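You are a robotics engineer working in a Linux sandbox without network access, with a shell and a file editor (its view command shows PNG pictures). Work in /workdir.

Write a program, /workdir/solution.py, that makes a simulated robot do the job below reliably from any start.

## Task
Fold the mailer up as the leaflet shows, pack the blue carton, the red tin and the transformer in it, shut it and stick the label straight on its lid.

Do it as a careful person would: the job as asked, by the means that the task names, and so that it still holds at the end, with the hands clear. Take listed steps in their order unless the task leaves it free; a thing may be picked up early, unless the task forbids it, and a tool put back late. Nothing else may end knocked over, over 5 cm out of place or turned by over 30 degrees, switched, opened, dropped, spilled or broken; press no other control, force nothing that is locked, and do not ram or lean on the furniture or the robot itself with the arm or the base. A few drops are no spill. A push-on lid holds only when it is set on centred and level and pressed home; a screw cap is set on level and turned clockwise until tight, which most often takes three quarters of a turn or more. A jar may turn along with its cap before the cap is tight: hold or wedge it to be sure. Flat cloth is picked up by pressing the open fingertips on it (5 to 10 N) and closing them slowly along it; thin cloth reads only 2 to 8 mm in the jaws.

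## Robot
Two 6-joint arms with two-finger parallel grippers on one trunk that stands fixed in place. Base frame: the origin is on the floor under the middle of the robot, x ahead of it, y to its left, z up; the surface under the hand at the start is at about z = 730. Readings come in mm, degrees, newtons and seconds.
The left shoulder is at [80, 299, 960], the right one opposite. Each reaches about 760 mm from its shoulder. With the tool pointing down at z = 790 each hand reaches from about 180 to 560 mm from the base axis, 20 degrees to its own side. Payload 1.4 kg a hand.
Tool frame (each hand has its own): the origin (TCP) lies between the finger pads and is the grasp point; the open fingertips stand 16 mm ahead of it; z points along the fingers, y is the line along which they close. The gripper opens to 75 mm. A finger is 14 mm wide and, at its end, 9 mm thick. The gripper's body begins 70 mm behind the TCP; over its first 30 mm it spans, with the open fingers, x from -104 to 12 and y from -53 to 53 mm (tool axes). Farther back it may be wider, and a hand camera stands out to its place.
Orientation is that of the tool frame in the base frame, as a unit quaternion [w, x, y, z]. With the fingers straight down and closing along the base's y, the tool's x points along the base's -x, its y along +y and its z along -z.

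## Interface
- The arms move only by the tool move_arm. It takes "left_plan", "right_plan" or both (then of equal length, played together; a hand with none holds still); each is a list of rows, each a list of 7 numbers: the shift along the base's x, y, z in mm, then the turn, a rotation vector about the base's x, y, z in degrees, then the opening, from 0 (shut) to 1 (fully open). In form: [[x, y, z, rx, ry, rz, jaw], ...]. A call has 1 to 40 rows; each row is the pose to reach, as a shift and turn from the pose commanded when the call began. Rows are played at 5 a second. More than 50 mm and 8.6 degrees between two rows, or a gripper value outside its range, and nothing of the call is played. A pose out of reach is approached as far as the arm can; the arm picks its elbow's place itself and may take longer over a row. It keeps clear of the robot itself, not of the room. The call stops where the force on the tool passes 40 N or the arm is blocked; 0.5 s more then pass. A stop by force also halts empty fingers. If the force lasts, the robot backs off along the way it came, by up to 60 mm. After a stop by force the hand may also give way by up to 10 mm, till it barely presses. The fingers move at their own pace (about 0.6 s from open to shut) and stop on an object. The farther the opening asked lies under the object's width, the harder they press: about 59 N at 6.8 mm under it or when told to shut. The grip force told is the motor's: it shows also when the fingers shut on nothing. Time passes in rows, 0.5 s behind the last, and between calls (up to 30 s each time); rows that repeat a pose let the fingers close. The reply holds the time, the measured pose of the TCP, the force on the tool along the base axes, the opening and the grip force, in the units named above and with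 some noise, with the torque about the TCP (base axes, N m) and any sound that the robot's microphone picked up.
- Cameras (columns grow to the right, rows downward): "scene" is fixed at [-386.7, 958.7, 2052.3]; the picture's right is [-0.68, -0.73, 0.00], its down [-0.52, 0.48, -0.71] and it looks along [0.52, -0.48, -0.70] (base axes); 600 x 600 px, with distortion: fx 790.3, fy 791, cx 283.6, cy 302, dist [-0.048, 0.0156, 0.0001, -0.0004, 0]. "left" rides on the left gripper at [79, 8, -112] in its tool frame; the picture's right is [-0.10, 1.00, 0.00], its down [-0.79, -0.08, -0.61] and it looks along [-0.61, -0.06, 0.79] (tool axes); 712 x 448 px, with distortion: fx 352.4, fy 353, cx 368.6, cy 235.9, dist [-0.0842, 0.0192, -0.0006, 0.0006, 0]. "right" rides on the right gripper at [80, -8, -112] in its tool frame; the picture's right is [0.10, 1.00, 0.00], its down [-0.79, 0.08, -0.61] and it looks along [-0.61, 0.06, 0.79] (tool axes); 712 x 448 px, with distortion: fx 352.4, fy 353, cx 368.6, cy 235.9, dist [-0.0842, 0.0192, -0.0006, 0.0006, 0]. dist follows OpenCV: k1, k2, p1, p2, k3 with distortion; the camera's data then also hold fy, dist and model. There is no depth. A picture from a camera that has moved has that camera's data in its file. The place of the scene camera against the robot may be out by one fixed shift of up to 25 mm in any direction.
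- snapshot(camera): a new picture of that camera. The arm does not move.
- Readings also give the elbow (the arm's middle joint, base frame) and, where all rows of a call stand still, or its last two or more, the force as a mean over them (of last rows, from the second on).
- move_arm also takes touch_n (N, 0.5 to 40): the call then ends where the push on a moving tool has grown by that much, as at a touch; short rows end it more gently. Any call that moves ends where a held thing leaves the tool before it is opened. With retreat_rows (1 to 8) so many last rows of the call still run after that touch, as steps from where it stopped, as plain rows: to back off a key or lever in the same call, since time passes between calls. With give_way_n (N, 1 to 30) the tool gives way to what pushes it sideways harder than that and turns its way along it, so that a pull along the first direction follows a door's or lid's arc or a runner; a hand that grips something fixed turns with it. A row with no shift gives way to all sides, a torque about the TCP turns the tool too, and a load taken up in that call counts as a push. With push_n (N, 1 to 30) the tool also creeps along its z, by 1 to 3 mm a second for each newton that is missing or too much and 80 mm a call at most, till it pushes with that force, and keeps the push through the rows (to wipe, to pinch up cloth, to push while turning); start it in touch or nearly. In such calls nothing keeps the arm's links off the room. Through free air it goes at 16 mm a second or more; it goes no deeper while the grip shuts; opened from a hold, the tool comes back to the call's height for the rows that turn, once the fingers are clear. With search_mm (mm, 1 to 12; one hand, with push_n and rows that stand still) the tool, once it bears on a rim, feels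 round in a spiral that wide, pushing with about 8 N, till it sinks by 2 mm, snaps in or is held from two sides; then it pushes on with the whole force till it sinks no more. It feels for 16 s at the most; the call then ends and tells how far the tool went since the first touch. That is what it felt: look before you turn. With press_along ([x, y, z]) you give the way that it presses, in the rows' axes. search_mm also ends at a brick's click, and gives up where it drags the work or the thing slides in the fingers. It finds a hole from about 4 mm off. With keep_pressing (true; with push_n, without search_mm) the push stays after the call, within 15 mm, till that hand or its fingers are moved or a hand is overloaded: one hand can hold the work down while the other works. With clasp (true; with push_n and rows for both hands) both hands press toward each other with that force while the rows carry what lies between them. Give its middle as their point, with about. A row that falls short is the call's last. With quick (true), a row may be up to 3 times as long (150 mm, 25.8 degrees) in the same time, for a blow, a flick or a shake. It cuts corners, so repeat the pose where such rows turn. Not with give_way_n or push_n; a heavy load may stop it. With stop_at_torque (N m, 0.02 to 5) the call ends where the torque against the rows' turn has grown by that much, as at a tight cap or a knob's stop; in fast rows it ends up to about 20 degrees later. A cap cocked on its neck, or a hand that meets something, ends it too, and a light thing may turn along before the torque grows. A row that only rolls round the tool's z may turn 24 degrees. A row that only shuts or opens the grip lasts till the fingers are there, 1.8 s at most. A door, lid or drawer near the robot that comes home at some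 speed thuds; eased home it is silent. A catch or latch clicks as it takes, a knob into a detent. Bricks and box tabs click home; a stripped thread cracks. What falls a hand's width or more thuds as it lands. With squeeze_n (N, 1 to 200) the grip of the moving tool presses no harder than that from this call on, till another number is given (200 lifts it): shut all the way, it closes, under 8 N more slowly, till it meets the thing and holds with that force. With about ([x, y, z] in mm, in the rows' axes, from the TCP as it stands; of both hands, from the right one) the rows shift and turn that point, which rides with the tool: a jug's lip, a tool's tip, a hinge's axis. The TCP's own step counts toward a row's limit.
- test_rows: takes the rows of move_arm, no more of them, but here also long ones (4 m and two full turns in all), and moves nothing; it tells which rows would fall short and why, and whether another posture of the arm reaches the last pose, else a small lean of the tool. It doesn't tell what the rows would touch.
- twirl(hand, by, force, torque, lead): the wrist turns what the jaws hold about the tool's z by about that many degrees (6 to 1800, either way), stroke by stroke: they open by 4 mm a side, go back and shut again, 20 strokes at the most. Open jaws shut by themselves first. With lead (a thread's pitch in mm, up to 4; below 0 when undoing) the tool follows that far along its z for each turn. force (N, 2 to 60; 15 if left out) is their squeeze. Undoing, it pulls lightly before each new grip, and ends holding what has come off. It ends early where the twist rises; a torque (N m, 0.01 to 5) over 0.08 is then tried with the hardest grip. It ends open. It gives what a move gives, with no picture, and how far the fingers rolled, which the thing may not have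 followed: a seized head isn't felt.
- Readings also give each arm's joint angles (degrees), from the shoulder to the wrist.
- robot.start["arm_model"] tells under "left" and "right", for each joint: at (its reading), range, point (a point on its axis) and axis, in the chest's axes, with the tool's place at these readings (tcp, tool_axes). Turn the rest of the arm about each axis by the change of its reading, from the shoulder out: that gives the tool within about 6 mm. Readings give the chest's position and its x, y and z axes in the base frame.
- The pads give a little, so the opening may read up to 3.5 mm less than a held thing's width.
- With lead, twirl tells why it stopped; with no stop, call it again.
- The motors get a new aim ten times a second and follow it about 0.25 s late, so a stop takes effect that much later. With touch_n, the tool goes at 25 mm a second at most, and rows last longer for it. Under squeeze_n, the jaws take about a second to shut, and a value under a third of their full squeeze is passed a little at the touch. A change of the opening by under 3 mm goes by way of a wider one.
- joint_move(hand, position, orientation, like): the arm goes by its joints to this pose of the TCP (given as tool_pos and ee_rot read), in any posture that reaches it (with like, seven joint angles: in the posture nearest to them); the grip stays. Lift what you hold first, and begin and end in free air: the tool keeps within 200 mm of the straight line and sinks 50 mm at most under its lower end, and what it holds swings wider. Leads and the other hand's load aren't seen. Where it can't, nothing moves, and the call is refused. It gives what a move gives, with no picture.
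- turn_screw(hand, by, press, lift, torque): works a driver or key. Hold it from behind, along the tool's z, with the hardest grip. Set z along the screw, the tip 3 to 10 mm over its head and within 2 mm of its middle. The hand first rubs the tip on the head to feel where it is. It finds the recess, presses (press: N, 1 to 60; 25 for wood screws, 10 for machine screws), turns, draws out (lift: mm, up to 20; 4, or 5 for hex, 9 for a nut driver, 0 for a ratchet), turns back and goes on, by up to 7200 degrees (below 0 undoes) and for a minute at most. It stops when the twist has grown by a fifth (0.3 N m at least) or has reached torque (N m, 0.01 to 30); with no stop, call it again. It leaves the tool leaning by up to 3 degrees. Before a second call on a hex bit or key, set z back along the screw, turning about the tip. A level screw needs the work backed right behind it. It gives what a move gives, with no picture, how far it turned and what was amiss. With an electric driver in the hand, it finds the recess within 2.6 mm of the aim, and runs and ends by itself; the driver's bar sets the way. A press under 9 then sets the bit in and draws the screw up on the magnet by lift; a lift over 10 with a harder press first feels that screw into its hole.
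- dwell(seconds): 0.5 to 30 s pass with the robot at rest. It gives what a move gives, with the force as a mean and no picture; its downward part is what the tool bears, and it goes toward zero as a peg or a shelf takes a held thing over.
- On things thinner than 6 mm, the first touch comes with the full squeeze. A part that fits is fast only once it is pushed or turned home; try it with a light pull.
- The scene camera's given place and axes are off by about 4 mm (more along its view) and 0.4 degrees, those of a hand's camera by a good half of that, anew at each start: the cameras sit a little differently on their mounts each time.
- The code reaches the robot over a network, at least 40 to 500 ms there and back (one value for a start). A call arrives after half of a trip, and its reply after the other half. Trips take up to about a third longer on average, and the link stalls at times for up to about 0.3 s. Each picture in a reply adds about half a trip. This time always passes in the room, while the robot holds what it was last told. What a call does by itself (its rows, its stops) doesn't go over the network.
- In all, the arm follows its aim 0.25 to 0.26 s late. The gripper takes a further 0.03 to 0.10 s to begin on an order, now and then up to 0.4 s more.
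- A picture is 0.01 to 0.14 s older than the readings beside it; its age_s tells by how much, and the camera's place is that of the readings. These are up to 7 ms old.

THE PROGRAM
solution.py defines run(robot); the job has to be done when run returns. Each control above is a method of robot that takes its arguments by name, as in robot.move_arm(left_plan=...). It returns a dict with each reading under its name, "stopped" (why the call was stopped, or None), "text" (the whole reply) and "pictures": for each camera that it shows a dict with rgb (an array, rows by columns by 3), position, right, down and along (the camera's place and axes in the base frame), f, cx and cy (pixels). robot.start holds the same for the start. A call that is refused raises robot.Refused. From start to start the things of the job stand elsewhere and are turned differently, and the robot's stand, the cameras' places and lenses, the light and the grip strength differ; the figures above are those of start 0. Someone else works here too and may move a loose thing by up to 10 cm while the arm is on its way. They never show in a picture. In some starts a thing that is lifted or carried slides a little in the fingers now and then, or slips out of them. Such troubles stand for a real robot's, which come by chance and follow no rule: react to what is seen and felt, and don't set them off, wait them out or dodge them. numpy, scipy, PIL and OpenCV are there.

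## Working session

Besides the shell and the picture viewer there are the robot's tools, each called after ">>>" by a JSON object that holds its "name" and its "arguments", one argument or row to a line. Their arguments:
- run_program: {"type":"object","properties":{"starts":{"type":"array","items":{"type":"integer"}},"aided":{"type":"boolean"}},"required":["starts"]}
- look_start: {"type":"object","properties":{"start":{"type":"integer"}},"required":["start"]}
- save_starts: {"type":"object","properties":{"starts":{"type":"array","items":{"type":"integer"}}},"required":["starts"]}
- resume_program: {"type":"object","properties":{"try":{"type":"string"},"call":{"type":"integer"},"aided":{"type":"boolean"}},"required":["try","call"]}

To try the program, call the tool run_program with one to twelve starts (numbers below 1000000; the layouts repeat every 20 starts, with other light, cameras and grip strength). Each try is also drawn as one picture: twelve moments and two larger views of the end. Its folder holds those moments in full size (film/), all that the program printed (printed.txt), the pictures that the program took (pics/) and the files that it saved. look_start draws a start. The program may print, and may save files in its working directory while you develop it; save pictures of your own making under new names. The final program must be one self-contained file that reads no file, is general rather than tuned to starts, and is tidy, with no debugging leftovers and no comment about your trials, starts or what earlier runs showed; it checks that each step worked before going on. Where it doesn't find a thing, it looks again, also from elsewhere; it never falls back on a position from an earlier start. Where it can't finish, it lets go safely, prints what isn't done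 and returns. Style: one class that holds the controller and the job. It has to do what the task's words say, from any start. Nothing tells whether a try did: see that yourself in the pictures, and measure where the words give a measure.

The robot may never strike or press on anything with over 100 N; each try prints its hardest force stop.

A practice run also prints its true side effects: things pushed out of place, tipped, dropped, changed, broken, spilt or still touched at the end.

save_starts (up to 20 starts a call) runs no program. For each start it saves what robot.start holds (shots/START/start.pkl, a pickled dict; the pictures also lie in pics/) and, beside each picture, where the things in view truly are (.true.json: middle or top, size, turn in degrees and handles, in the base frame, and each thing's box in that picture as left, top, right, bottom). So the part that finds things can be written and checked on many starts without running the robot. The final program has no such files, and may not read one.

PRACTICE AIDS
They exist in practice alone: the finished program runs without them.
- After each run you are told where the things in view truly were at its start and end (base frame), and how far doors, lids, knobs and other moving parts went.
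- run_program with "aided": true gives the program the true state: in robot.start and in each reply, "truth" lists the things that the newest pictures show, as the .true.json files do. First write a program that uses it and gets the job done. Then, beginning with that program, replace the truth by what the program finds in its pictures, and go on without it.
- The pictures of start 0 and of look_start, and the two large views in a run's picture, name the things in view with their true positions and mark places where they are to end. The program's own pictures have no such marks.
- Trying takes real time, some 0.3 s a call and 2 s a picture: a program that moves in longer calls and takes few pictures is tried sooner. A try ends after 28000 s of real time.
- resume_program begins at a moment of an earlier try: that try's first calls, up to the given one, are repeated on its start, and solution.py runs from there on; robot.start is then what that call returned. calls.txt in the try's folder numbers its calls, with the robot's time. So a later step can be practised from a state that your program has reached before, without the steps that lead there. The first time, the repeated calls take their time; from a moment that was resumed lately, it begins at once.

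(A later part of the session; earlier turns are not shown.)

>>> {"name": "run_program", "arguments": {
  "starts": [21,23,26,33,36,39,28,29,32,35,37,20],
  "aided": true
}}

```text
start 21: the program ran to its end; ended at 957 s after 469 calls; force stops 0; side effects: none; picture: runs/104_start21/film.png
truly, at the start (base frame, mm): mailer middle [322.0, 124.0, 742.0], turned -91.0 degrees; blue carton middle [523.0, 427.0, 752.0], turned 141.0 degrees; mailer inside top [326.0, 124.0, 744.0], turned -91.0 degrees; red tin middle [412.0, 457.0, 751.0], turned -7.0 degrees; transformer middle [421.0, 387.0, 752.0], turned 139.0 degrees; label middle [486.0, -153.0, 816.0], turned -91.0 degrees; mailer right front ear middle [234.0, 9.0, 742.0], turned to -0.0 degrees (shut 90.0, open 0.0); mailer right outer wall middle [320.0, 1.0, 742.0], turned to 0.0 degrees (shut 90.0, open 0.0); mailer left inner wall middle [324.0, 310.0, 742.0], turned to -0.0 degrees (shut 90.0, open 0.0); mailer right wall top middle [320.0, -31.0, 742.0], turned to -0.0 degrees (shut 90.0, open 0.0); mailer front wall middle [234.0, 125.0, 742.0], turned to 0.0 degrees (shut 90.0, open 0.0); mailer left wall top middle [324.0, 279.0, 742.0], turned to -0.0 degrees (shut 90.0, open 0.0); mailer right inner wall middle [319.0, -63.0, 742.0], turned to -0.0 degrees (shut 90.0, open 0.0); mailer right back ear middle [407.0, 7.0, 742.0], turned to 0.0 degrees (shut 90.0, open 0.0); mailer left outer wall middle [323.0, 246.0, 742.0], turned to 0.0 degrees (shut 90.0, open 0.0); packing board middle [392.0, 123.0, 735.0], turned -91.0 degrees
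truly, at the end (base frame, mm): mailer middle [364.0, 118.0, 742.0], turned -90.0 degrees; label middle [361.0, 102.0, 800.0], turned -90.0 degrees; mailer left wall top middle [364.0, 208.0, 800.0], turned to 94.0 degrees (shut 90.0, open 0.0); mailer left outer wall middle [364.0, 212.0, 772.0], turned to 89.5 degrees (shut 90.0, open 0.0); mailer left lid wing middle [363.0, 201.0, 777.0], turned to 89.0 degrees (shut 90.0, open 0.0); mailer left inner wall middle [364.0, 205.0, 772.0], turned to 85.3 degrees (shut 90.0, open 0.0); mailer lid middle [364.0, 118.0, 798.0], turned to 91.0 degrees (shut 90.0, open 0.0); mailer front wall middle [303.0, 118.0, 771.0], turned to 85.9 degrees (shut 90.0, open 0.0); mailer tuck flap middle [308.0, 118.0, 770.0], turned to 88.5 degrees (shut 90.0, open 0.0); mailer back wall middle [422.0, 119.0, 772.0], turned to 91.3 degrees (shut 90.0, open 0.0); label feeder middle [524.0, -154.0, 778.0], turned -91.0 degrees; packing board middle [392.0, 123.0, 735.0], turned -91.0 degrees; mailer right wall top middle [365.0, 28.0, 800.0], turned to 92.1 degrees (shut 90.0, open 0.0); mailer right lid wing middle [365.0, 37.0, 777.0], turned to 91.4 degrees (shut 90.0, open 0.0); mailer right front ear middle [330.0, 28.0, 772.0], turned to 89.6 degrees (shut 90.0, open 0.0); mailer right outer wall middle [365.0, 25.0, 772.0], turned to 89.5 degrees (shut 90.0, open 0.0)
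truly, parts that move: mailer right front ear turns from 90 (shut) to 0 (open) degrees: -0 at the start, -14.3 to 162 on the way, 89.6 at the end; mailer right outer wall turns from 90 (shut) to 0 (open) degrees: 0 at the start, 0 to 90.5 on the way, 89.5 at the end; mailer left inner wall turns from 90 (shut) to 0 (open) degrees: -0 at the start, -0 to 101.9 on the way, 85.3 at the end; mailer right wall top turns from 90 (shut) to 0 (open) degrees: -0 at the start, -0 to 98.8 on the way, 92.1 at the end; mailer front wall turns from 90 (shut) to 0 (open) degrees: 0 at the start, 0 to 143.1 on the way, 85.9 at the end; mailer left wall top turns from 90 (shut) to 0 (open) degrees: -0 at the start, -0.1 to 97.8 on the way, 94 at the end; mailer right inner wall turns from 90 (shut) to 0 (open) degrees: -0 at the start, -0 to 104.3 on the way, 87.2 at the end; mailer right back ear turns from 90 (shut) to 0 (open) degrees: 0 at the start, -0.8 to 157.7 on the way, 89.5 at the end

start 23: the program ran to its end; ended at 890 s after 425 calls; force stops 0; side effects: spares box right dust is still touched; picture: runs/104_start23/film.png
truly, at the start (base frame, mm): mailer middle [422.0, 54.0, 742.0], turned -89.0 degrees; blue carton middle [658.0, 344.0, 752.0], turned -112.0 degrees; mailer inside top [426.0, 54.0, 744.0], turned -89.0 degrees; red tin middle [689.0, 246.0, 751.0], turned 155.0 degrees; transformer middle [472.0, 356.0, 752.0], turned 133.0 degrees; label middle [595.0, -218.0, 816.0], turned -89.0 degrees; mailer right front ear middle [337.0, -63.0, 742.0], turned to -0.0 degrees (shut 90.0, open 0.0); mailer front wall middle [334.0, 53.0, 742.0], turned to 0.0 degrees (shut 90.0, open 0.0); mailer left front ear middle [333.0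, 169.0, 742.0], turned to -0.0 degrees (shut 90.0, open 0.0); mailer left inner wall middle [419.0, 241.0, 742.0], turned to -0.0 degrees (shut 90.0, open 0.0); mailer right outer wall middle [424.0, -68.0, 742.0], turned to 0.0 degrees (shut 90.0, open 0.0); mailer left wall top middle [419.0, 209.0, 742.0], turned to -0.0 degrees (shut 90.0, open 0.0); mailer right wall top middle [425.0, -100.0, 742.0], turned to -0.0 degrees (shut 90.0, open 0.0); mailer left outer wall middle [420.0, 177.0, 742.0], turned to 0.0 degrees (shut 90.0, open 0.0); mailer right inner wall middle [425.0, -132.0, 742.0], turned to -0.0 degrees (shut 90.0, open 0.0); mailer right back ear middle [511.0, -60.0, 742.0], turned to 0.0 degrees (shut 90.0, open 0.0)
truly, at the end (base frame, mm): mailer middle [358.0, 136.0, 742.0], turned -95.0 degrees; blue carton middle [390.0, 180.0, 755.0], turned -97.0 degrees; mailer inside top [362.0, 135.0, 744.0], turned -95.0 degrees; transformer middle [339.0, 103.0, 755.0], turned 87.0 degrees; label middle [595.0, -217.0, 816.0], turned -89.0 degrees; mailer right lid wing middle [369.0, 48.0, 849.0], turned to 79.1 degrees (shut 90.0, open 0.0); mailer right wall top middle [350.0, 46.0, 801.0], turned to 89.5 degrees (shut 90.0, open 0.0); mailer right outer wall middle [349.0, 42.0, 772.0], turned to 89.5 degrees (shut 90.0, open 0.0); mailer lid middle [397.0, 132.0, 855.0], turned to 17.4 degrees (shut 90.0, open 0.0); mailer back wall middle [416.0, 130.0, 772.0], turned to 91.3 degrees (shut 90.0, open 0.0); mailer tuck flap middle [354.0, 136.0, 907.0], turned to 76.0 degrees (shut 90.0, open 0.0); mailer left lid wing middle [384.0, 215.0, 849.0], turned to 91.8 degrees (shut 90.0, open 0.0); packing board middle [492.0, 56.0, 735.0],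 turned -89.0 degrees; mailer front wall middle [297.0, 141.0, 771.0], turned to 86.2 degrees (shut 90.0, open 0.0); mailer left wall top middle [366.0, 225.0, 800.0], turned to 92.5 degrees (shut 90.0, open 0.0); mailer left outer wall middle [367.0, 229.0, 772.0], turned to 89.5 degrees (shut 90.0, open 0.0)
truly, parts that move: mailer right front ear turns from 90 (shut) to 0 (open) degrees: -0 at the start, -16.7 to 162.3 on the way, 89.5 at the end; mailer front wall turns from 90 (shut) to 0 (open) degrees: 0 at the start, 0 to 143.9 on the way, 86.2 at the end; mailer left front ear turns from 90 (shut) to 0 (open) degrees: -0 at the start, -16.7 to 165.6 on the way, 89.5 at the end; mailer left inner wall turns from 90 (shut) to 0 (open) degrees: -0 at the start, -0 to 110.5 on the way, 86.8 at the end; mailer right outer wall turns from 90 (shut) to 0 (open) degrees: 0 at the start, 0 to 90.5 on the way, 89.5 at the end; mailer left wall top turns from 90 (shut) to 0 (open) degrees: -0 at the start, -0 to 98.2 on the way, 92.5 at the end; mailer right wall top turns from 90 (shut) to 0 (open) degrees: -0 at the start, -0 to 98.7 on the way, 89.5 at the end; mailer left outer wall turns from 90 (shut) to 0 (open) degrees: 0 at the start, -0.9 to 90.5 on the way, 89.5 at the end

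start 26: the program ran to its end; ended at 953 s after 484 calls; force stops 0; side effects: none; picture: runs/104_start26/film.png
truly, at the start (base frame, mm): mailer middle [316.0, 60.0, 742.0], turned -90.0 degrees; blue carton middle [512.0, 385.0, 752.0], turned -6.0 degrees; mailer inside top [320.0, 60.0, 744.0], turned -90.0 degrees; red tin middle [590.0, 329.0, 751.0], turned -90.0 degrees; transformer middle [587.0, 255.0, 752.0], turned -58.0 degrees; label middle [486.0, -214.0, 816.0], turned -90.0 degrees; mailer right front ear middle [230.0, -56.0, 742.0], turned to -0.0 degrees (shut 90.0, open 0.0); mailer left inner wall middle [315.0, 247.0, 742.0], turned to 0.0 degrees (shut 90.0, open 0.0); mailer right outer wall middle [317.0, -62.0, 742.0], turned to 0.0 degrees (shut 90.0, open 0.0); mailer right wall top middle [317.0, -94.0, 742.0], turned to -0.0 degrees (shut 90.0, open 0.0); mailer left wall top middle [315.0, 215.0, 742.0], turned to -0.0 degrees (shut 90.0, open 0.0); mailer right inner wall middle [317.0, -126.0, 742.0], turned to -0.0 degrees (shut 90.0, open 0.0); mailer left outer wall middle [315.0, 183.0, 742.0], turned to -0.0 degrees (shut 90.0, open 0.0); mailer front wall middle [228.0, 60.0, 742.0], turned to 0.0 degrees (shut 90.0, open 0.0); mailer left back ear middle [402.0, 177.0, 742.0], turned to 0.0 degrees (shut 90.0, open 0.0); mailer right back ear middle [403.0, -55.0, 742.0], turned to 0.0 degrees (shut 90.0, open 0.0)
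truly, at the end (base frame, mm): mailer middle [346.0, 51.0, 742.0], turned -88.0 degrees; label middle [345.0, 34.0, 800.0], turned -89.0 degrees; mailer left wall top middle [343.0, 141.0, 800.0], turned to 92.3 degrees (shut 90.0, open 0.0); mailer left outer wall middle [343.0, 145.0, 772.0], turned to 89.5 degrees (shut 90.0, open 0.0); mailer left lid wing middle [343.0, 134.0, 777.0], turned to 89.3 degrees (shut 90.0, open 0.0); mailer left inner wall middle [343.0, 138.0, 772.0], turned to 87.0 degrees (shut 90.0, open 0.0); mailer right wall top middle [348.0, -39.0, 801.0], turned to 89.3 degrees (shut 90.0, open 0.0); mailer right front ear middle [313.0, -40.0, 772.0], turned to 89.5 degrees (shut 90.0, open 0.0); mailer right outer wall middle [348.0, -42.0, 772.0], turned to 89.5 degrees (shut 90.0, open 0.0); label feeder middle [524.0, -213.0, 778.0], turned -90.0 degrees; mailer right inner wall middle [348.0, -35.0, 772.0], turned to 90.0 degrees (shut 90.0, open 0.0); mailer right lid wing middle [348.0, -30.0, 777.0], turned to 91.4 degrees (shut 90.0, open 0.0); mailer lid middle [346.0, 51.0, 798.0], turned to 91.0 degrees (shut 90.0, open 0.0); mailer front wall middle [285.0, 49.0, 771.0], turned to 85.6 degrees (shut 90.0, open 0.0); mailer tuck flap middle [289.0, 50.0, 770.0], turned to 88.5 degrees (shut 90.0, open 0.0); mailer back wall middle [404.0, 53.0, 772.0], turned to 91.3 degrees (shut 90.0, open 0.0)
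truly, parts that move: mailer right front ear turns from 90 (shut) to 0 (open) degrees: -0 at the start, -16.9 to 165.8 on the way, 89.5 at the end; mailer left inner wall turns from 90 (shut) to 0 (open) degrees: 0 at the start, 0 to 110.5 on the way, 87 at the end; mailer right outer wall turns from 90 (shut) to 0 (open) degrees: 0 at the start, 0 to 90.5 on the way, 89.5 at the end; mailer right wall top turns from 90 (shut) to 0 (open) degrees: -0 at the start, -0 to 98.3 on the way, 89.3 at the end; mailer left wall top turns from 90 (shut) to 0 (open) degrees: -0 at the start, -0 to 97.5 on the way, 92.3 at the end; mailer right inner wall turns from 90 (shut) to 0 (open) degrees: -0 at the start, -0 to 111.6 on the way, 90 at the end; mailer left outer wall turns from 90 (shut) to 0 (open) degrees: -0 at the start, -0.4 to 90.6 on the way, 89.5 at the end; mailer front wall turns from 90 (shut) to 0 (open) degrees: 0 at the start, 0 to 144 on the way, 85.6 at the end

start 33: the program ran to its end; ended at 861 s after 448 calls; force stops 0; side effects: none; picture: runs/104_start33/film.png
truly, at the start (base frame, mm): mailer middle [374.0, 115.0, 742.0], turned -90.0 degrees; blue carton middle [670.0, 416.0, 749.0], turned -171.0 degrees; mailer inside top [378.0, 115.0, 744.0], turned -90.0 degrees; red tin middle [514.0, 347.0, 751.0], turned 151.0 degrees; transformer middle [449.0, 460.0, 752.0], turned 172.0 degrees; label middle [542.0, -160.0, 816.0], turned -90.0 degrees; mailer left inner wall middle [374.0, 302.0, 742.0], turned to -0.0 degrees (shut 90.0, open 0.0); mailer right front ear middle [287.0, -1.0, 742.0], turned to -0.0 degrees (shut 90.0, open 0.0); mailer left wall top middle [374.0, 270.0, 742.0], turned to -0.0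 degrees (shut 90.0, open 0.0); mailer left front ear middle [287.0, 231.0, 742.0], turned to -0.0 degrees (shut 90.0, open 0.0); mailer right outer wall middle [374.0, -8.0, 742.0], turned to 0.0 degrees (shut 90.0, open 0.0); mailer left outer wall middle [374.0, 238.0, 742.0], turned to 0.0 degrees (shut 90.0, open 0.0); mailer right wall top middle [374.0, -40.0, 742.0], turned to -0.0 degrees (shut 90.0, open 0.0); mailer right inner wall middle [374.0, -72.0, 742.0], turned to -0.0 degrees (shut 90.0, open 0.0); mailer front wall middle [286.0, 115.0, 742.0], turned to 0.0 degrees (shut 90.0, open 0.0); mailer left back ear middle [461.0, 231.0, 742.0], turned to 0.0 degrees (shut 90.0, open 0.0)
truly, at the end (base frame, mm): mailer middle [342.0, 219.0, 742.0], turned -125.0 degrees; blue carton middle [390.0, 237.0, 755.0], turned 145.0 degrees; mailer inside top [346.0, 217.0, 744.0], turned -125.0 degrees; red tin middle [345.0, 168.0, 754.0], turned 105.0 degrees; transformer middle [310.0, 197.0, 755.0], turned 59.0 degrees; mailer right lid wing middle [294.0, 153.0, 822.0], turned to 88.2 degrees (shut 90.0, open 0.0); mailer right wall top middle [290.0, 146.0, 801.0], turned to 90.2 degrees (shut 90.0, open 0.0); mailer left lid wing middle [389.0, 287.0, 822.0], turned to 89.2 degrees (shut 90.0, open 0.0); mailer lid middle [353.0, 212.0, 837.0], turned to 48.8 degrees (shut 90.0, open 0.0); mailer left wall top middle [395.0, 293.0, 800.0], turned to 92.0 degrees (shut 90.0, open 0.0); mailer tuck flap middle [299.0, 250.0, 863.0], turned to 64.4 degrees (shut 90.0, open 0.0); mailer right outer wall middle [288.0, 143.0, 772.0], turned to 89.5 degrees (shut 90.0, open 0.0); mailer right inner wall middle [292.0, 149.0, 772.0], turned to 89.1 degrees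 (shut 90.0, open 0.0); mailer left front ear middle [366.0, 313.0, 772.0], turned to 89.5 degrees (shut 90.0, open 0.0); mailer back wall middle [390.0, 186.0, 772.0], turned to 91.3 degrees (shut 90.0, open 0.0); mailer left outer wall middle [396.0, 296.0, 772.0], turned to 89.5 degrees (shut 90.0, open 0.0)
truly, parts that move: mailer left inner wall turns from 90 (shut) to 0 (open) degrees: -0 at the start, -0 to 110.6 on the way, 87.3 at the end; mailer right front ear turns from 90 (shut) to 0 (open) degrees: -0 at the start, -10.7 to 156.7 on the way, 89.5 at the end; mailer left wall top turns from 90 (shut) to 0 (open) degrees: -0 at the start, -0 to 97.4 on the way, 92 at the end; mailer left front ear turns from 90 (shut) to 0 (open) degrees: -0 at the start, -10.7 to 166.4 on the way, 89.5 at the end; mailer right outer wall turns from 90 (shut) to 0 (open) degrees: 0 at the start, 0 to 90.5 on the way, 89.5 at the end; mailer left outer wall turns from 90 (shut) to 0 (open) degrees: 0 at the start, -0.9 to 90.5 on the way, 89.5 at the end; mailer right wall top turns from 90 (shut) to 0 (open) degrees: -0 at the start, -0 to 97.7 on the way, 90.2 at the end; mailer right inner wall turns from 90 (shut) to 0 (open) degrees: -0 at the start, -0 to 112.1 on the way, 89.1 at the end

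start 36: the program ran to its end; ended at 1018 s after 472 calls; force stops 0; side effects: none; picture: runs/104_start36/film.png
truly, at the start (base frame, mm): mailer middle [329.0, 50.0, 742.0], turned -90.0 degrees; blue carton middle [479.0, 251.0, 752.0], turned 97.0 degrees; mailer inside top [333.0, 50.0, 744.0], turned -90.0 degrees; red tin middle [593.0, 385.0, 751.0], turned -98.0 degrees; transformer middle [447.0, 359.0, 752.0], turned -27.0 degrees; label middle [495.0, -226.0, 816.0], turned -90.0 degrees; mailer right front ear middle [241.0, -65.0, 742.0], turned to -0.0 degrees (shut 90.0, open 0.0); mailer right outer wall middle [328.0, -72.0, 742.0], turned to 0.0 degrees (shut 90.0, open 0.0); mailer right wall top middle [328.0, -105.0, 742.0], turned to -0.0 degrees (shut 90.0, open 0.0); cable reeler supply drum middle [70.0, 680.0, 1030.0], turned to 0.0 degrees (shut 0.0, open 360.0); mailer right inner wall middle [327.0, -136.0, 742.0], turned to -0.0 degrees (shut 90.0, open 0.0); mailer front wall middle [241.0, 51.0, 742.0], turned to 0.0 degrees (shut 90.0, open 0.0); mailer right back ear middle [415.0, -66.0, 742.0], turned to 0.0 degrees (shut 90.0, open 0.0); packing board middle [399.0, 50.0, 735.0], turned -90.0 degrees; mailer back wall middle [417.0, 50.0, 742.0], turned to -0.0 degrees (shut 90.0, open 0.0); mailer left front ear middle [243.0, 167.0, 742.0], turned to -0.0 degrees (shut 90.0, open 0.0)
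truly, at the end (base frame, mm): mailer middle [355.0, 48.0, 742.0], turned -88.0 degrees; label middle [353.0, 33.0, 800.0], turned -88.0 degrees; mailer left wall top middle [352.0, 138.0, 800.0], turned to 92.4 degrees (shut 90.0, open 0.0); mailer left outer wall middle [352.0, 142.0, 772.0], turned to 89.5 degrees (shut 90.0, open 0.0); mailer left lid wing middle [352.0, 130.0, 777.0], turned to 89.9 degrees (shut 90.0, open 0.0); mailer left inner wall middle [352.0, 135.0, 772.0], turned to 86.9 degrees (shut 90.0, open 0.0); mailer right wall top middle [358.0, -42.0, 800.0], turned to 91.9 degrees (shut 90.0, open 0.0); mailer right front ear middle [323.0, -43.0, 772.0], turned to 89.5 degrees (shut 90.0, open 0.0); mailer right outer wall middle [358.0, -45.0, 772.0], turned to 89.5 degrees (shut 90.0, open 0.0); label feeder middle [533.0, -226.0, 778.0], turned -90.0 degrees; mailer right inner wall middle [358.0, -38.0, 772.0], turned to 87.4 degrees (shut 90.0, open 0.0); mailer right lid wing middle [358.0, -34.0, 777.0], turned to 90.1 degrees (shut 90.0, open 0.0); mailer lid middle [355.0, 48.0, 798.0], turned to 91.0 degrees (shut 90.0, open 0.0); mailer front wall middle [294.0, 46.0, 771.0], turned to 86.2 degrees (shut 90.0, open 0.0); mailer tuck flap middle [298.0, 46.0, 770.0], turned to 88.5 degrees (shut 90.0, open 0.0); cable reeler crank middle [506.0, 680.0, 1042.0], turned to 0.0 degrees (shut 0.0, open 360.0)
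truly, parts that move: mailer right front ear turns from 90 (shut) to 0 (open) degrees: -0 at the start, -17.7 to 164.9 on the way, 89.5 at the end; mailer right outer wall turns from 90 (shut) to 0 (open) degrees: 0 at the start, 0 to 90.5 on the way, 89.5 at the end; mailer right wall top turns from 90 (shut) to 0 (open) degrees: -0 at the start, -0 to 98.9 on the way, 91.9 at the end; cable reeler supply drum turns from 0 (shut) to 360 (open) degrees: 0 at the start, 0 to 0 on the way, 0 at the end; mailer right inner wall turns from 90 (shut) to 0 (open) degrees: -0 at the start, -0 to 111.9 on the way, 87.4 at the end; mailer front wall turns from 90 (shut) to 0 (open) degrees: 0 at the start, 0 to 144.4 on the way, 86.2 at the end; mailer right back ear turns from 90 (shut) to 0 (open) degrees: 0 at the start, -1 to 158.5 on the way, 89.5 at the end; mailer back wall turns from 90 (shut) to 0 (open) degrees: -0 at the start, -0 to 135 on the way, 91.3 at the end

start 39: the program ran to its end; ended at 910 s after 449 calls; force stops 0; side effects: none; picture: runs/104_start39/film.png
truly, at the start (base frame, mm): mailer middle [372.0, 172.0, 742.0], turned -90.0 degrees; blue carton middle [612.0, 353.0, 752.0], turned -47.0 degrees; mailer inside top [376.0, 172.0, 744.0], turned -90.0 degrees; red tin middle [491.0, 373.0, 751.0], turned 141.0 degrees; transformer middle [393.0, 452.0, 752.0], turned 134.0 degrees; label middle [539.0, -104.0, 816.0], turned -90.0 degrees; mailer right front ear middle [285.0, 56.0, 742.0], turned to -0.0 degrees (shut 90.0, open 0.0); mailer right inner wall middle [371.0, -15.0, 742.0], turned to -0.0 degrees (shut 90.0, open 0.0); mailer right wall top middle [371.0, 17.0, 742.0], turned to -0.0 degrees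 (shut 90.0, open 0.0); mailer right outer wall middle [371.0, 49.0, 742.0], turned to 0.0 degrees (shut 90.0, open 0.0); mailer left front ear middle [285.0, 288.0, 742.0], turned to -0.0 degrees (shut 90.0, open 0.0); mailer front wall middle [284.0, 172.0, 742.0], turned to 0.0 degrees (shut 90.0, open 0.0); mailer left inner wall middle [372.0, 358.0, 742.0], turned to -0.0 degrees (shut 90.0, open 0.0); mailer left wall top middle [372.0, 326.0, 742.0], turned to -0.0 degrees (shut 90.0, open 0.0); mailer right back ear middle [458.0, 55.0, 742.0], turned to 0.0 degrees (shut 90.0, open 0.0); mailer left outer wall middle [372.0, 294.0, 742.0], turned to 0.0 degrees (shut 90.0, open 0.0)
truly, at the end (base frame, mm): mailer middle [340.0, 233.0, 742.0], turned -89.0 degrees; blue carton middle [366.0, 273.0, 755.0], turned -92.0 degrees; transformer middle [322.0, 192.0, 755.0], turned 93.0 degrees; mailer right lid wing middle [351.0, 151.0, 840.0], turned to 90.1 degrees (shut 90.0, open 0.0); mailer right wall top middle [342.0, 143.0, 801.0], turned to 87.3 degrees (shut 90.0, open 0.0); mailer right outer wall middle [342.0, 140.0, 772.0], turned to 89.5 degrees (shut 90.0, open 0.0); mailer right inner wall middle [342.0, 147.0, 772.0], turned to 92.0 degrees (shut 90.0, open 0.0); mailer right front ear middle [307.0, 142.0, 772.0], turned to 89.5 degrees (shut 90.0, open 0.0); mailer lid middle [368.0, 234.0, 850.0], turned to 30.1 degrees (shut 90.0, open 0.0); mailer tuck flap middle [314.0, 233.0, 891.0], turned to 77.1 degrees (shut 90.0, open 0.0); mailer back wall middle [398.0, 235.0, 772.0], turned to 91.1 degrees (shut 90.0, open 0.0); mailer front wall middle [279.0, 232.0, 771.0], turned to 86.1 degrees (shut 90.0, open 0.0); mailer left lid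 wing middle [347.0, 315.0, 840.0], turned to 90.8 degrees (shut 90.0, open 0.0); packing board middle [442.0, 171.0, 735.0], turned -90.0 degrees; mailer left wall top middle [338.0, 323.0, 800.0], turned to 92.8 degrees (shut 90.0, open 0.0); mailer left outer wall middle [337.0, 327.0, 772.0], turned to 89.5 degrees (shut 90.0, open 0.0)
truly, parts that move: mailer right front ear turns from 90 (shut) to 0 (open) degrees: -0 at the start, -12.9 to 158.4 on the way, 89.5 at the end; mailer right inner wall turns from 90 (shut) to 0 (open) degrees: -0 at the start, -0 to 112.7 on the way, 92 at the end; mailer right wall top turns from 90 (shut) to 0 (open) degrees: -0 at the start, -0 to 98.8 on the way, 87.3 at the end; mailer right outer wall turns from 90 (shut) to 0 (open) degrees: 0 at the start, 0 to 90.5 on the way, 89.5 at the end; mailer left front ear turns from 90 (shut) to 0 (open) degrees: -0 at the start, -12.9 to 162.3 on the way, 89.5 at the end; mailer front wall turns from 90 (shut) to 0 (open) degrees: 0 at the start, 0 to 142.5 on the way, 86.1 at the end; mailer left inner wall turns from 90 (shut) to 0 (open) degrees: -0 at the start, -0 to 100.2 on the way, 86.5 at the end; mailer left wall top turns from 90 (shut) to 0 (open) degrees: -0 at the start, -0 to 98.3 on the way, 92.8 at the end

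start 28: the program ran to its end; ended at 774 s after 429 calls; force stops 0; side effects: spares box lid is still touched; spares box flap is still touched; picture: runs/104_start28/film.png
truly, at the start (base frame, mm): mailer middle [324.0, 65.0, 742.0], turned -90.0 degrees; blue carton middle [412.0, 354.0, 752.0], turned 91.0 degrees; mailer inside top [328.0, 65.0, 744.0], turned -90.0 degrees; red tin middle [593.0, 236.0, 751.0], turned 111.0 degrees; transformer middle [483.0, 258.0, 752.0], turned -102.0 degrees; label middle [492.0, -210.0, 816.0], turned -90.0 degrees; mailer right front ear middle [237.0, -51.0, 742.0], turned to -0.0 degrees (shut 90.0, open 0.0); mailer right outer wall middle [324.0, -58.0, 742.0], turned to 0.0 degrees (shut 90.0, open 0.0); mailer right wall top middle [324.0, -90.0, 742.0], turned to -0.0 degrees (shut 90.0, open 0.0); mailer right inner wall middle [324.0, -122.0, 742.0], turned to -0.0 degrees (shut 90.0, open 0.0); cable reeler supply drum middle [70.0, 680.0, 1030.0], turned to 0.0 degrees (shut 0.0, open 360.0); mailer front wall middle [236.0, 65.0, 742.0], turned to 0.0 degrees (shut 90.0, open 0.0); mailer right back ear middle [411.0, -51.0, 742.0], turned to 0.0 degrees (shut 90.0, open 0.0); packing board middle [394.0, 65.0, 735.0], turned -90.0 degrees; mailer back wall middle [412.0, 65.0, 742.0], turned to -0.0 degrees (shut 90.0, open 0.0); mailer right lid wing middle [500.0, -39.0, 742.0], turned to 0.0 degrees (shut 90.0, open 0.0)
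truly, at the end (base frame, mm): mailer middle [361.0, 54.0, 742.0], turned -88.0 degrees; transformer middle [339.0, 26.0, 755.0], turned -88.0 degrees; label middle [492.0, -210.0, 816.0], turned -90.0 degrees; mailer tuck flap middle [297.0, 51.0, 833.0], turned to 70.0 degrees (shut 90.0, open 0.0); mailer lid middle [367.0, 54.0, 826.0], turned to 62.6 degrees (shut 90.0, open 0.0); mailer right lid wing middle [360.0, -28.0, 807.0], turned to 90.9 degrees (shut 90.0, open 0.0); mailer front wall middle [300.0, 51.0, 771.0], turned to 86.1 degrees (shut 90.0, open 0.0); mailer right wall top middle [364.0, -36.0, 801.0], turned to 87.3 degrees (shut 90.0, open 0.0); mailer right front ear middle [329.0, -38.0, 772.0], turned to 89.5 degrees (shut 90.0, open 0.0); mailer right outer wall middle [364.0, -40.0, 772.0], turned to 89.5 degrees (shut 90.0, open 0.0); mailer left lid wing middle [353.0, 136.0, 807.0], turned to 89.6 degrees (shut 90.0, open 0.0); mailer left wall top middle [357.0, 144.0, 800.0], turned to 93.8 degrees (shut 90.0, open 0.0); packing board middle [394.0, 65.0, 735.0], turned -90.0 degrees; mailer left front ear middle [323.0, 142.0, 772.0], turned to 89.5 degrees (shut 90.0, open 0.0); mailer left inner wall middle [358.0, 140.0, 772.0], turned to 85.5 degrees (shut 90.0, open 0.0); mailer left outer wall middle [357.0, 147.0, 772.0], turned to 89.5 degrees (shut 90.0, open 0.0)
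truly, parts that move: mailer right front ear turns from 90 (shut) to 0 (open) degrees: -0 at the start, -9.6 to 163.9 on the way, 89.5 at the end; mailer right outer wall turns from 90 (shut) to 0 (open) degrees: 0 at the start, 0 to 90.5 on the way, 89.5 at the end; mailer right wall top turns from 90 (shut) to 0 (open) degrees: -0 at the start, -0 to 95.6 on the way, 87.3 at the end; mailer right inner wall turns from 90 (shut) to 0 (open) degrees: -0 at the start, -0 to 111.5 on the way, 92 at the end; cable reeler supply drum turns from 0 (shut) to 360 (open) degrees: 0 at the start, 0 to 0 on the way, 0 at the end; mailer front wall turns from 90 (shut) to 0 (open) degrees: 0 at the start, 0 to 140.9 on the way, 86.1 at the end; mailer right back ear turns from 90 (shut) to 0 (open) degrees: 0 at the start, -0.3 to 158.1 on the way, 89.5 at the end; mailer back wall turns from 90 (shut) to 0 (open) degrees: -0 at the start, -0 to 134.3 on the way, 91.3 at the end

start 29: the program ran to its end; ended at 899 s after 456 calls; force stops 0; side effects: none; picture: runs/104_start29/film.png
truly, at the start (base frame, mm): mailer middle [324.0, 65.0, 742.0], turned -90.0 degrees; blue carton middle [545.0, 303.0, 752.0], turned 91.0 degrees; mailer inside top [328.0, 65.0, 744.0], turned -90.0 degrees; red tin middle [370.0, 329.0, 751.0], turned -144.0 degrees; transformer middle [545.0, 369.0, 752.0], turned 177.0 degrees; label middle [492.0, -210.0, 816.0], turned -90.0 degrees; mailer right front ear middle [237.0, -51.0, 742.0], turned to -0.0 degrees (shut 90.0, open 0.0); mailer right outer wall middle [324.0, -58.0, 742.0], turned to 0.0 degrees (shut 90.0, open 0.0); mailer front wall middle [236.0, 65.0, 742.0], turned to 0.0 degrees (shut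 90.0, open 0.0); mailer right wall top middle [324.0, -90.0, 742.0], turned to -0.0 degrees (shut 90.0, open 0.0); mailer right inner wall middle [324.0, -122.0, 742.0], turned to -0.0 degrees (shut 90.0, open 0.0); mailer right back ear middle [411.0, -51.0, 742.0], turned to 0.0 degrees (shut 90.0, open 0.0); packing board middle [394.0, 65.0, 735.0], turned -90.0 degrees; mailer left inner wall middle [324.0, 252.0, 742.0], turned to -0.0 degrees (shut 90.0, open 0.0); mailer back wall middle [412.0, 65.0, 742.0], turned to -0.0 degrees (shut 90.0, open 0.0); mailer left wall top middle [324.0, 220.0, 742.0], turned to -0.0 degrees (shut 90.0, open 0.0)
truly, at the end (base frame, mm): mailer middle [354.0, 60.0, 742.0], turned -86.0 degrees; label middle [351.0, 43.0, 800.0], turned -87.0 degrees; mailer left wall top middle [347.0, 150.0, 800.0], turned to 93.0 degrees (shut 90.0, open 0.0); mailer left front ear middle [312.0, 147.0, 772.0], turned to 89.5 degrees (shut 90.0, open 0.0); mailer left outer wall middle [347.0, 153.0, 772.0], turned to 89.5 degrees (shut 90.0, open 0.0); mailer left lid wing middle [348.0, 141.0, 777.0], turned to 91.6 degrees (shut 90.0, open 0.0); mailer left inner wall middle [348.0, 146.0, 772.0], turned to 86.3 degrees (shut 90.0, open 0.0); mailer right wall top middle [360.0, -30.0, 801.0], turned to 89.9 degrees (shut 90.0, open 0.0); mailer right front ear middle [325.0, -33.0, 772.0], turned to 89.5 degrees (shut 90.0, open 0.0); label feeder middle [530.0, -210.0, 778.0], turned -90.0 degrees; mailer right outer wall middle [360.0, -34.0, 772.0], turned to 89.5 degrees (shut 90.0, open 0.0); mailer right lid wing middle [359.0, -23.0, 777.0], turned to 88.9 degrees (shut 90.0, open 0.0); mailer right inner wall middle [360.0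, -27.0, 772.0], turned to 89.4 degrees (shut 90.0, open 0.0); mailer lid middle [354.0, 60.0, 798.0], turned to 91.0 degrees (shut 90.0, open 0.0); cable reeler supply drum middle [70.0, 680.0, 1030.0], turned to 0.0 degrees (shut 0.0, open 360.0); mailer front wall middle [293.0, 55.0, 771.0], turned to 85.8 degrees (shut 90.0, open 0.0)
truly, parts that move: mailer right front ear turns from 90 (shut) to 0 (open) degrees: -0 at the start, -14.9 to 163.9 on the way, 89.5 at the end; mailer right outer wall turns from 90 (shut) to 0 (open) degrees: 0 at the start, 0 to 90.5 on the way, 89.5 at the end; mailer front wall turns from 90 (shut) to 0 (open) degrees: 0 at the start, 0 to 143.4 on the way, 85.8 at the end; mailer right wall top turns from 90 (shut) to 0 (open) degrees: -0 at the start, -0 to 98.7 on the way, 89.9 at the end; mailer right inner wall turns from 90 (shut) to 0 (open) degrees: -0 at the start, -0 to 103.6 on the way, 89.4 at the end; mailer right back ear turns from 90 (shut) to 0 (open) degrees: 0 at the start, -0.9 to 158.6 on the way, 89.5 at the end; mailer left inner wall turns from 90 (shut) to 0 (open) degrees: -0 at the start, -0 to 100.5 on the way, 86.3 at the end; mailer back wall turns from 90 (shut) to 0 (open) degrees: -0 at the start, -0 to 134.8 on the way, 91.3 at the end

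start 32: the program ran to its end; ended at 845 s after 449 calls; force stops 0; side effects: none; picture: runs/104_start32/film.png
truly, at the start (base frame, mm): mailer middle [324.0, 165.0, 742.0], turned -90.0 degrees; blue carton middle [549.0, 501.0, 752.0], turned 135.0 degrees; mailer inside top [328.0, 165.0, 744.0], turned -90.0 degrees; red tin middle [360.0, 450.0, 751.0], turned -166.0 degrees; transformer middle [539.0, 382.0, 752.0], turned 8.0 degrees; label middle [492.0, -110.0, 816.0], turned -90.0 degrees; mailer right wall top middle [324.0, 10.0, 742.0], turned to -0.0 degrees (shut 90.0, open 0.0); mailer right front ear middle [237.0, 49.0, 742.0], turned to -0.0 degrees (shut 90.0, open 0.0); mailer right outer wall middle [324.0, 42.0, 742.0], turned to 0.0 degrees (shut 90.0, open 0.0); mailer right inner wall middle [324.0, -22.0, 742.0], turned to -0.0 degrees (shut 90.0, open 0.0); mailer left inner wall middle [324.0, 352.0, 742.0], turned to -0.0 degrees (shut 90.0, open 0.0); mailer left wall top middle [324.0, 320.0, 742.0], turned to -0.0 degrees (shut 90.0, open 0.0); mailer left front ear middle [237.0, 281.0, 742.0], turned to -0.0 degrees (shut 90.0, open 0.0); mailer left outer wall middle [324.0, 287.0, 742.0], turned to 0.0 degrees (shut 90.0, open 0.0); mailer right back ear middle [411.0, 49.0, 742.0], turned to 0.0 degrees (shut 90.0, open 0.0); mailer front wall middle [236.0, 165.0, 742.0], turned to 0.0 degrees (shut 90.0, open 0.0)
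truly, at the end (base frame, mm): mailer middle [371.0, 164.0, 742.0], turned -86.0 degrees; label middle [371.0, 143.0, 800.0], turned -86.0 degrees; mailer left wall top middle [365.0, 254.0, 800.0], turned to 92.9 degrees (shut 90.0, open 0.0); mailer left outer wall middle [365.0, 258.0, 772.0], turned to 89.5 degrees (shut 90.0, open 0.0); mailer left lid wing middle [365.0, 247.0, 777.0], turned to 89.2 degrees (shut 90.0, open 0.0); mailer lid middle [371.0, 164.0, 798.0], turned to 91.0 degrees (shut 90.0, open 0.0); mailer front wall middle [310.0, 160.0, 771.0], turned to 85.7 degrees (shut 90.0, open 0.0); mailer tuck flap middle [315.0, 161.0, 770.0], turned to 88.5 degrees (shut 90.0, open 0.0); mailer back wall middle [429.0, 168.0, 772.0], turned to 91.3 degrees (shut 90.0, open 0.0); packing board middle [394.0, 165.0, 735.0], turned -90.0 degrees; mailer right wall top middle [377.0, 74.0, 801.0], turned to 88.2 degrees (shut 90.0, open 0.0); mailer right lid wing middle [376.0, 82.0, 777.0], turned to 89.2 degrees (shut 90.0, open 0.0); mailer right front ear middle [342.0, 72.0, 772.0], turned to 89.7 degrees (shut 90.0, open 0.0); mailer right inner wall middle [377.0, 78.0, 772.0], turned to 91.1 degrees (shut 90.0, open 0.0); mailer right outer wall middle [377.0, 71.0, 772.0], turned to 89.5 degrees (shut 90.0, open 0.0); label feeder middle [530.0, -110.0, 778.0], turned -90.0 degrees
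truly, parts that move: mailer right wall top turns from 90 (shut) to 0 (open) degrees: -0 at the start, -0 to 98.9 on the way, 88.2 at the end; mailer right front ear turns from 90 (shut) to 0 (open) degrees: -0 at the start, -13 to 161.7 on the way, 89.7 at the end; mailer right outer wall turns from 90 (shut) to 0 (open) degrees: 0 at the start, 0 to 90.5 on the way, 89.5 at the end; mailer right inner wall turns from 90 (shut) to 0 (open) degrees: -0 at the start, -0 to 112.9 on the way, 91.1 at the end; mailer left inner wall turns from 90 (shut) to 0 (open) degrees: -0 at the start, -0 to 107.6 on the way, 86.4 at the end; mailer left wall top turns from 90 (shut) to 0 (open) degrees: -0 at the start, -0 to 98.2 on the way, 92.9 at the end; mailer left front ear turns from 90 (shut) to 0 (open) degrees: -0 at the start, -13 to 168.2 on the way, 89.5 at the end; mailer left outer wall turns from 90 (shut) to 0 (open) degrees: 0 at the start, -1.1 to 90.5 on the way, 89.5 at the end

start 35: the program ran to its end; ended at 1024 s after 503 calls; force stops 0; side effects: spares label is still touched; picture: runs/104_start35/film.png
truly, at the start (base frame, mm): mailer middle [328.0, 75.0, 742.0], turned -92.0 degrees; blue carton middle [359.0, 373.0, 752.0], turned 130.0 degrees; mailer inside top [332.0, 75.0, 744.0], turned -92.0 degrees; red tin middle [617.0, 345.0, 751.0], turned 80.0 degrees; transformer middle [453.0, 263.0, 752.0], turned -63.0 degrees; label middle [489.0, -205.0, 816.0], turned -92.0 degrees; mailer right front ear middle [238.0, -39.0, 742.0], turned to -0.0 degrees (shut 90.0, open 0.0); mailer left inner wall middle [333.0, 261.0, 742.0], turned to -0.0 degrees (shut 90.0, open 0.0); mailer right outer wall middle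 [325.0, -48.0, 742.0], turned to 0.0 degrees (shut 90.0, open 0.0); mailer left wall top middle [333.0, 229.0, 742.0], turned to -0.0 degrees (shut 90.0, open 0.0); mailer right wall top middle [324.0, -80.0, 742.0], turned to -0.0 degrees (shut 90.0, open 0.0); mailer right inner wall middle [323.0, -112.0, 742.0], turned to -0.0 degrees (shut 90.0, open 0.0); mailer left outer wall middle [332.0, 197.0, 742.0], turned to 0.0 degrees (shut 90.0, open 0.0); mailer front wall middle [241.0, 77.0, 742.0], turned to 0.0 degrees (shut 90.0, open 0.0); mailer left back ear middle [418.0, 188.0, 742.0], turned to 0.0 degrees (shut 90.0, open 0.0); mailer right back ear middle [412.0, -44.0, 742.0], turned to 0.0 degrees (shut 90.0, open 0.0)
truly, at the end (base frame, mm): mailer middle [329.0, 181.0, 742.0], turned -105.0 degrees; transformer middle [298.0, 155.0, 755.0], turned -20.0 degrees; label middle [330.0, 117.0, 815.0], turned -98.0 degrees; mailer right wall top middle [305.0, 93.0, 801.0], turned to 88.7 degrees (shut 90.0, open 0.0); mailer right lid wing middle [304.0, 102.0, 787.0], turned to 88.7 degrees (shut 90.0, open 0.0); mailer right front ear middle [271.0, 103.0, 772.0], turned to 89.5 degrees (shut 90.0, open 0.0); mailer right inner wall middle [306.0, 97.0, 772.0], turned to 90.6 degrees (shut 90.0, open 0.0); mailer right outer wall middle [304.0, 90.0, 772.0], turned to 89.5 degrees (shut 90.0, open 0.0); mailer lid middle [329.0, 180.0, 808.0], turned to 81.5 degrees (shut 90.0, open 0.0); mailer tuck flap middle [260.0, 199.0, 795.0], turned to 59.9 degrees (shut 90.0, open 0.0); mailer front wall middle [270.0, 196.0, 771.0], turned to 85.9 degrees (shut 90.0, open 0.0); mailer back wall middle [385.0, 165.0, 772.0], turned to 91.2 degrees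 (shut 90.0, open 0.0); packing board middle [398.0, 73.0, 735.0], turned -92.0 degrees; mailer left wall top middle [352.0, 268.0, 800.0], turned to 91.6 degrees (shut 90.0, open 0.0); label feeder middle [527.0, -206.0, 778.0], turned -92.0 degrees; mailer leaflet middle [741.0, 79.0, 863.0], turned -90.0 degrees
truly, parts that move: mailer right front ear turns from 90 (shut) to 0 (open) degrees: -0 at the start, -11.3 to 163 on the way, 89.5 at the end; mailer left inner wall turns from 90 (shut) to 0 (open) degrees: -0 at the start, -0 to 110.7 on the way, 87.6 at the end; mailer right outer wall turns from 90 (shut) to 0 (open) degrees: 0 at the start, 0 to 90.5 on the way, 89.5 at the end; mailer left wall top turns from 90 (shut) to 0 (open) degrees: -0 at the start, -0 to 96.9 on the way, 91.6 at the end; mailer right wall top turns from 90 (shut) to 0 (open) degrees: -0 at the start, -0 to 97.6 on the way, 88.7 at the end; mailer right inner wall turns from 90 (shut) to 0 (open) degrees: -0 at the start, -0 to 111.5 on the way, 90.6 at the end; mailer left outer wall turns from 90 (shut) to 0 (open) degrees: 0 at the start, -1 to 90.6 on the way, 89.5 at the end; mailer front wall turns from 90 (shut) to 0 (open) degrees: 0 at the start, 0 to 141.7 on the way, 85.9 at the end

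start 37: the program ran to its end; ended at 516 s after 238 calls; force stops 0; side effects: spares box is still touched; picture: runs/104_start37/film.png
truly, at the start (base frame, mm): mailer middle [324.0, 165.0, 742.0], turned -90.0 degrees; blue carton middle [514.0, 473.0, 752.0], turned 150.0 degrees; mailer inside top [328.0, 165.0, 744.0], turned -90.0 degrees; red tin middle [600.0, 426.0, 751.0], turned 117.0 degrees; transformer middle [370.0, 425.0, 752.0], turned 119.0 degrees; label middle [492.0, -110.0, 816.0], turned -90.0 degrees; mailer left inner wall middle [324.0, 352.0, 742.0], turned to -0.0 degrees (shut 90.0, open 0.0); mailer right front ear middle [237.0, 49.0, 742.0], turned to -0.0 degrees (shut 90.0, open 0.0); mailer left wall top middle [324.0, 320.0, 742.0], turned to -0.0 degrees (shut 90.0, open 0.0); mailer right outer wall middle [324.0, 42.0, 742.0], turned to 0.0 degrees (shut 90.0, open 0.0); mailer right wall top middle [324.0, 10.0, 742.0], turned to -0.0 degrees (shut 90.0, open 0.0); mailer left front ear middle [237.0, 281.0, 742.0], turned to -0.0 degrees (shut 90.0, open 0.0); mailer right inner wall middle [324.0, -22.0, 742.0], turned to -0.0 degrees (shut 90.0, open 0.0); mailer left outer wall middle [324.0, 287.0, 742.0], turned to 0.0 degrees (shut 90.0, open 0.0); mailer front wall middle [236.0, 165.0, 742.0], turned to 0.0 degrees (shut 90.0, open 0.0); mailer right back ear middle [411.0, 49.0, 742.0], turned to 0.0 degrees (shut 90.0, open 0.0)
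truly, at the end (base frame, mm): mailer middle [352.0, 173.0, 742.0], turned -90.0 degrees; blue carton middle [514.0, 473.0, 752.0], turned 150.0 degrees; mailer inside top [356.0, 173.0, 744.0], turned -90.0 degrees; red tin middle [600.0, 426.0, 751.0], turned 117.0 degrees; transformer middle [369.0, 427.0, 752.0], turned 120.0 degrees; label middle [492.0, -110.0, 816.0], turned -90.0 degrees; mailer right front ear middle [316.0, 83.0, 772.0], turned to 89.5 degrees (shut 90.0, open 0.0); mailer right inner wall middle [352.0, 86.0, 772.0], turned to 90.2 degrees (shut 90.0, open 0.0); mailer right outer wall middle [352.0, 79.0, 772.0], turned to 89.5 degrees (shut 90.0, open 0.0); mailer front wall middle [291.0, 173.0, 771.0], turned to 85.5 degrees (shut 90.0, open 0.0); mailer right wall top middle [352.0, 83.0, 801.0], turned to 89.1 degrees (shut 90.0, open 0.0); mailer right back ear middle [386.0, 82.0, 771.0], turned to 89.5 degrees (shut 90.0, open 0.0); packing board middle [394.0, 165.0, 735.0], turned -90.0 degrees; mailer left inner wall middle [354.0, 360.0, 743.0], turned to -0.2 degrees (shut 90.0, open 0.0); mailer back wall middle [412.0, 172.0, 772.0], turned to 87.8 degrees (shut 90.0, open 0.0); mailer left wall top middle [354.0, 328.0, 743.0], turned to 0.3 degrees (shut 90.0, open 0.0)
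truly, parts that move: mailer left inner wall turns from 90 (shut) to 0 (open) degrees: -0 at the start, -0.2 to -0 on the way, -0.2 at the end; mailer right front ear turns from 90 (shut) to 0 (open) degrees: -0 at the start, -11.5 to 161.3 on the way, 89.5 at the end; mailer left wall top turns from 90 (shut) to 0 (open) degrees: -0 at the start, -0 to 1.1 on the way, 0.3 at the end; mailer right outer wall turns from 90 (shut) to 0 (open) degrees: 0 at the start, 0 to 90.5 on the way, 89.5 at the end; mailer right wall top turns from 90 (shut) to 0 (open) degrees: -0 at the start, -0 to 96 on the way, 89.1 at the end; mailer left front ear turns from 90 (shut) to 0 (open) degrees: -0 at the start, -11.5 to 164.9 on the way, 94.7 at the end; mailer right inner wall turns from 90 (shut) to 0 (open) degrees: -0 at the start, -0 to 111.7 on the way, 90.2 at the end; mailer left outer wall turns from 90 (shut) to 0 (open) degrees: 0 at the start, -0.5 to 1.8 on the way, -0 at the end

start 20: the program ran to its end; ended at 885 s after 427 calls; force stops 0; side effects: none; picture: runs/104_start20/film.png
truly, at the start (base frame, mm): mailer middle [377.0, 174.0, 742.0], turned -91.0 degrees; blue carton middle [608.0, 436.0, 752.0], turned -58.0 degrees; mailer inside top [381.0, 174.0, 744.0], turned -91.0 degrees; red tin middle [494.0, 436.0, 751.0], turned -180.0 degrees; transformer middle [636.0, 305.0, 752.0], turned -98.0 degrees; label middle [542.0, -103.0, 816.0], turned -91.0 degrees; mailer left front ear middle [292.0, 291.0, 742.0], turned to -0.0 degrees (shut 90.0, open 0.0); mailer right front ear middle [289.0, 59.0, 742.0], turned to -0.0 degrees (shut 90.0, open 0.0); mailer left wall top middle [379.0, 329.0, 742.0], turned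 to -0.0 degrees (shut 90.0, open 0.0); mailer left inner wall middle [379.0, 361.0, 742.0], turned to -0.0 degrees (shut 90.0, open 0.0); mailer left outer wall middle [379.0, 296.0, 742.0], turned to 0.0 degrees (shut 90.0, open 0.0); mailer right inner wall middle [375.0, -13.0, 742.0], turned to -0.0 degrees (shut 90.0, open 0.0); mailer right wall top middle [375.0, 19.0, 742.0], turned to -0.0 degrees (shut 90.0, open 0.0); mailer right outer wall middle [376.0, 51.0, 742.0], turned to 0.0 degrees (shut 90.0, open 0.0); mailer front wall middle [290.0, 175.0, 742.0], turned to 0.0 degrees (shut 90.0, open 0.0); mailer left back ear middle [465.0, 289.0, 742.0], turned to 0.0 degrees (shut 90.0, open 0.0)
truly, at the end (base frame, mm): mailer middle [309.0, 248.0, 742.0], turned -89.0 degrees; blue carton middle [337.0, 294.0, 755.0], turned -89.0 degrees; mailer inside top [313.0, 248.0, 744.0], turned -89.0 degrees; red tin middle [341.0, 206.0, 754.0], turned 180.0 degrees; transformer middle [294.0, 208.0, 755.0], turned -85.0 degrees; label middle [542.0, -103.0, 816.0], turned -91.0 degrees; mailer right lid wing middle [329.0, 164.0, 850.0], turned to 83.1 degrees (shut 90.0, open 0.0); mailer right wall top middle [310.0, 158.0, 801.0], turned to 86.3 degrees (shut 90.0, open 0.0); mailer right outer wall middle [310.0, 154.0, 772.0], turned to 89.5 degrees (shut 90.0, open 0.0); mailer right inner wall middle [310.0, 162.0, 772.0], turned to 93.0 degrees (shut 90.0, open 0.0); mailer right front ear middle [275.0, 157.0, 772.0], turned to 89.5 degrees (shut 90.0, open 0.0); mailer lid middle [348.0, 249.0, 855.0], turned to 16.8 degrees (shut 90.0, open 0.0); mailer back wall middle [367.0, 249.0, 772.0], turned to 91.3 degrees (shut 90.0, open 0.0); mailer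 tuck flap middle [305.0, 248.0, 908.0], turned to 74.8 degrees (shut 90.0, open 0.0); mailer left lid wing middle [326.0, 330.0, 850.0], turned to 91.3 degrees (shut 90.0, open 0.0); packing board middle [447.0, 173.0, 735.0], turned -91.0 degrees
truly, parts that move: mailer left front ear turns from 90 (shut) to 0 (open) degrees: -0 at the start, -11 to 166.5 on the way, 89.5 at the end; mailer right front ear turns from 90 (shut) to 0 (open) degrees: -0 at the start, -11 to 158.8 on the way, 89.5 at the end; mailer left wall top turns from 90 (shut) to 0 (open) degrees: -0 at the start, -0 to 94.7 on the way, 92.4 at the end; mailer left inner wall turns from 90 (shut) to 0 (open) degrees: -0 at the start, -0 to 111.6 on the way, 86.9 at the end; mailer left outer wall turns from 90 (shut) to 0 (open) degrees: 0 at the start, -1.2 to 90.5 on the way, 89.5 at the end; mailer right inner wall turns from 90 (shut) to 0 (open) degrees: -0 at the start, -0 to 111.5 on the way, 93 at the end; mailer right wall top turns from 90 (shut) to 0 (open) degrees: -0 at the start, -0 to 96 on the way, 86.3 at the end; mailer right outer wall turns from 90 (shut) to 0 (open) degrees: 0 at the start, 0 to 90.5 on the way, 89.5 at the end
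```

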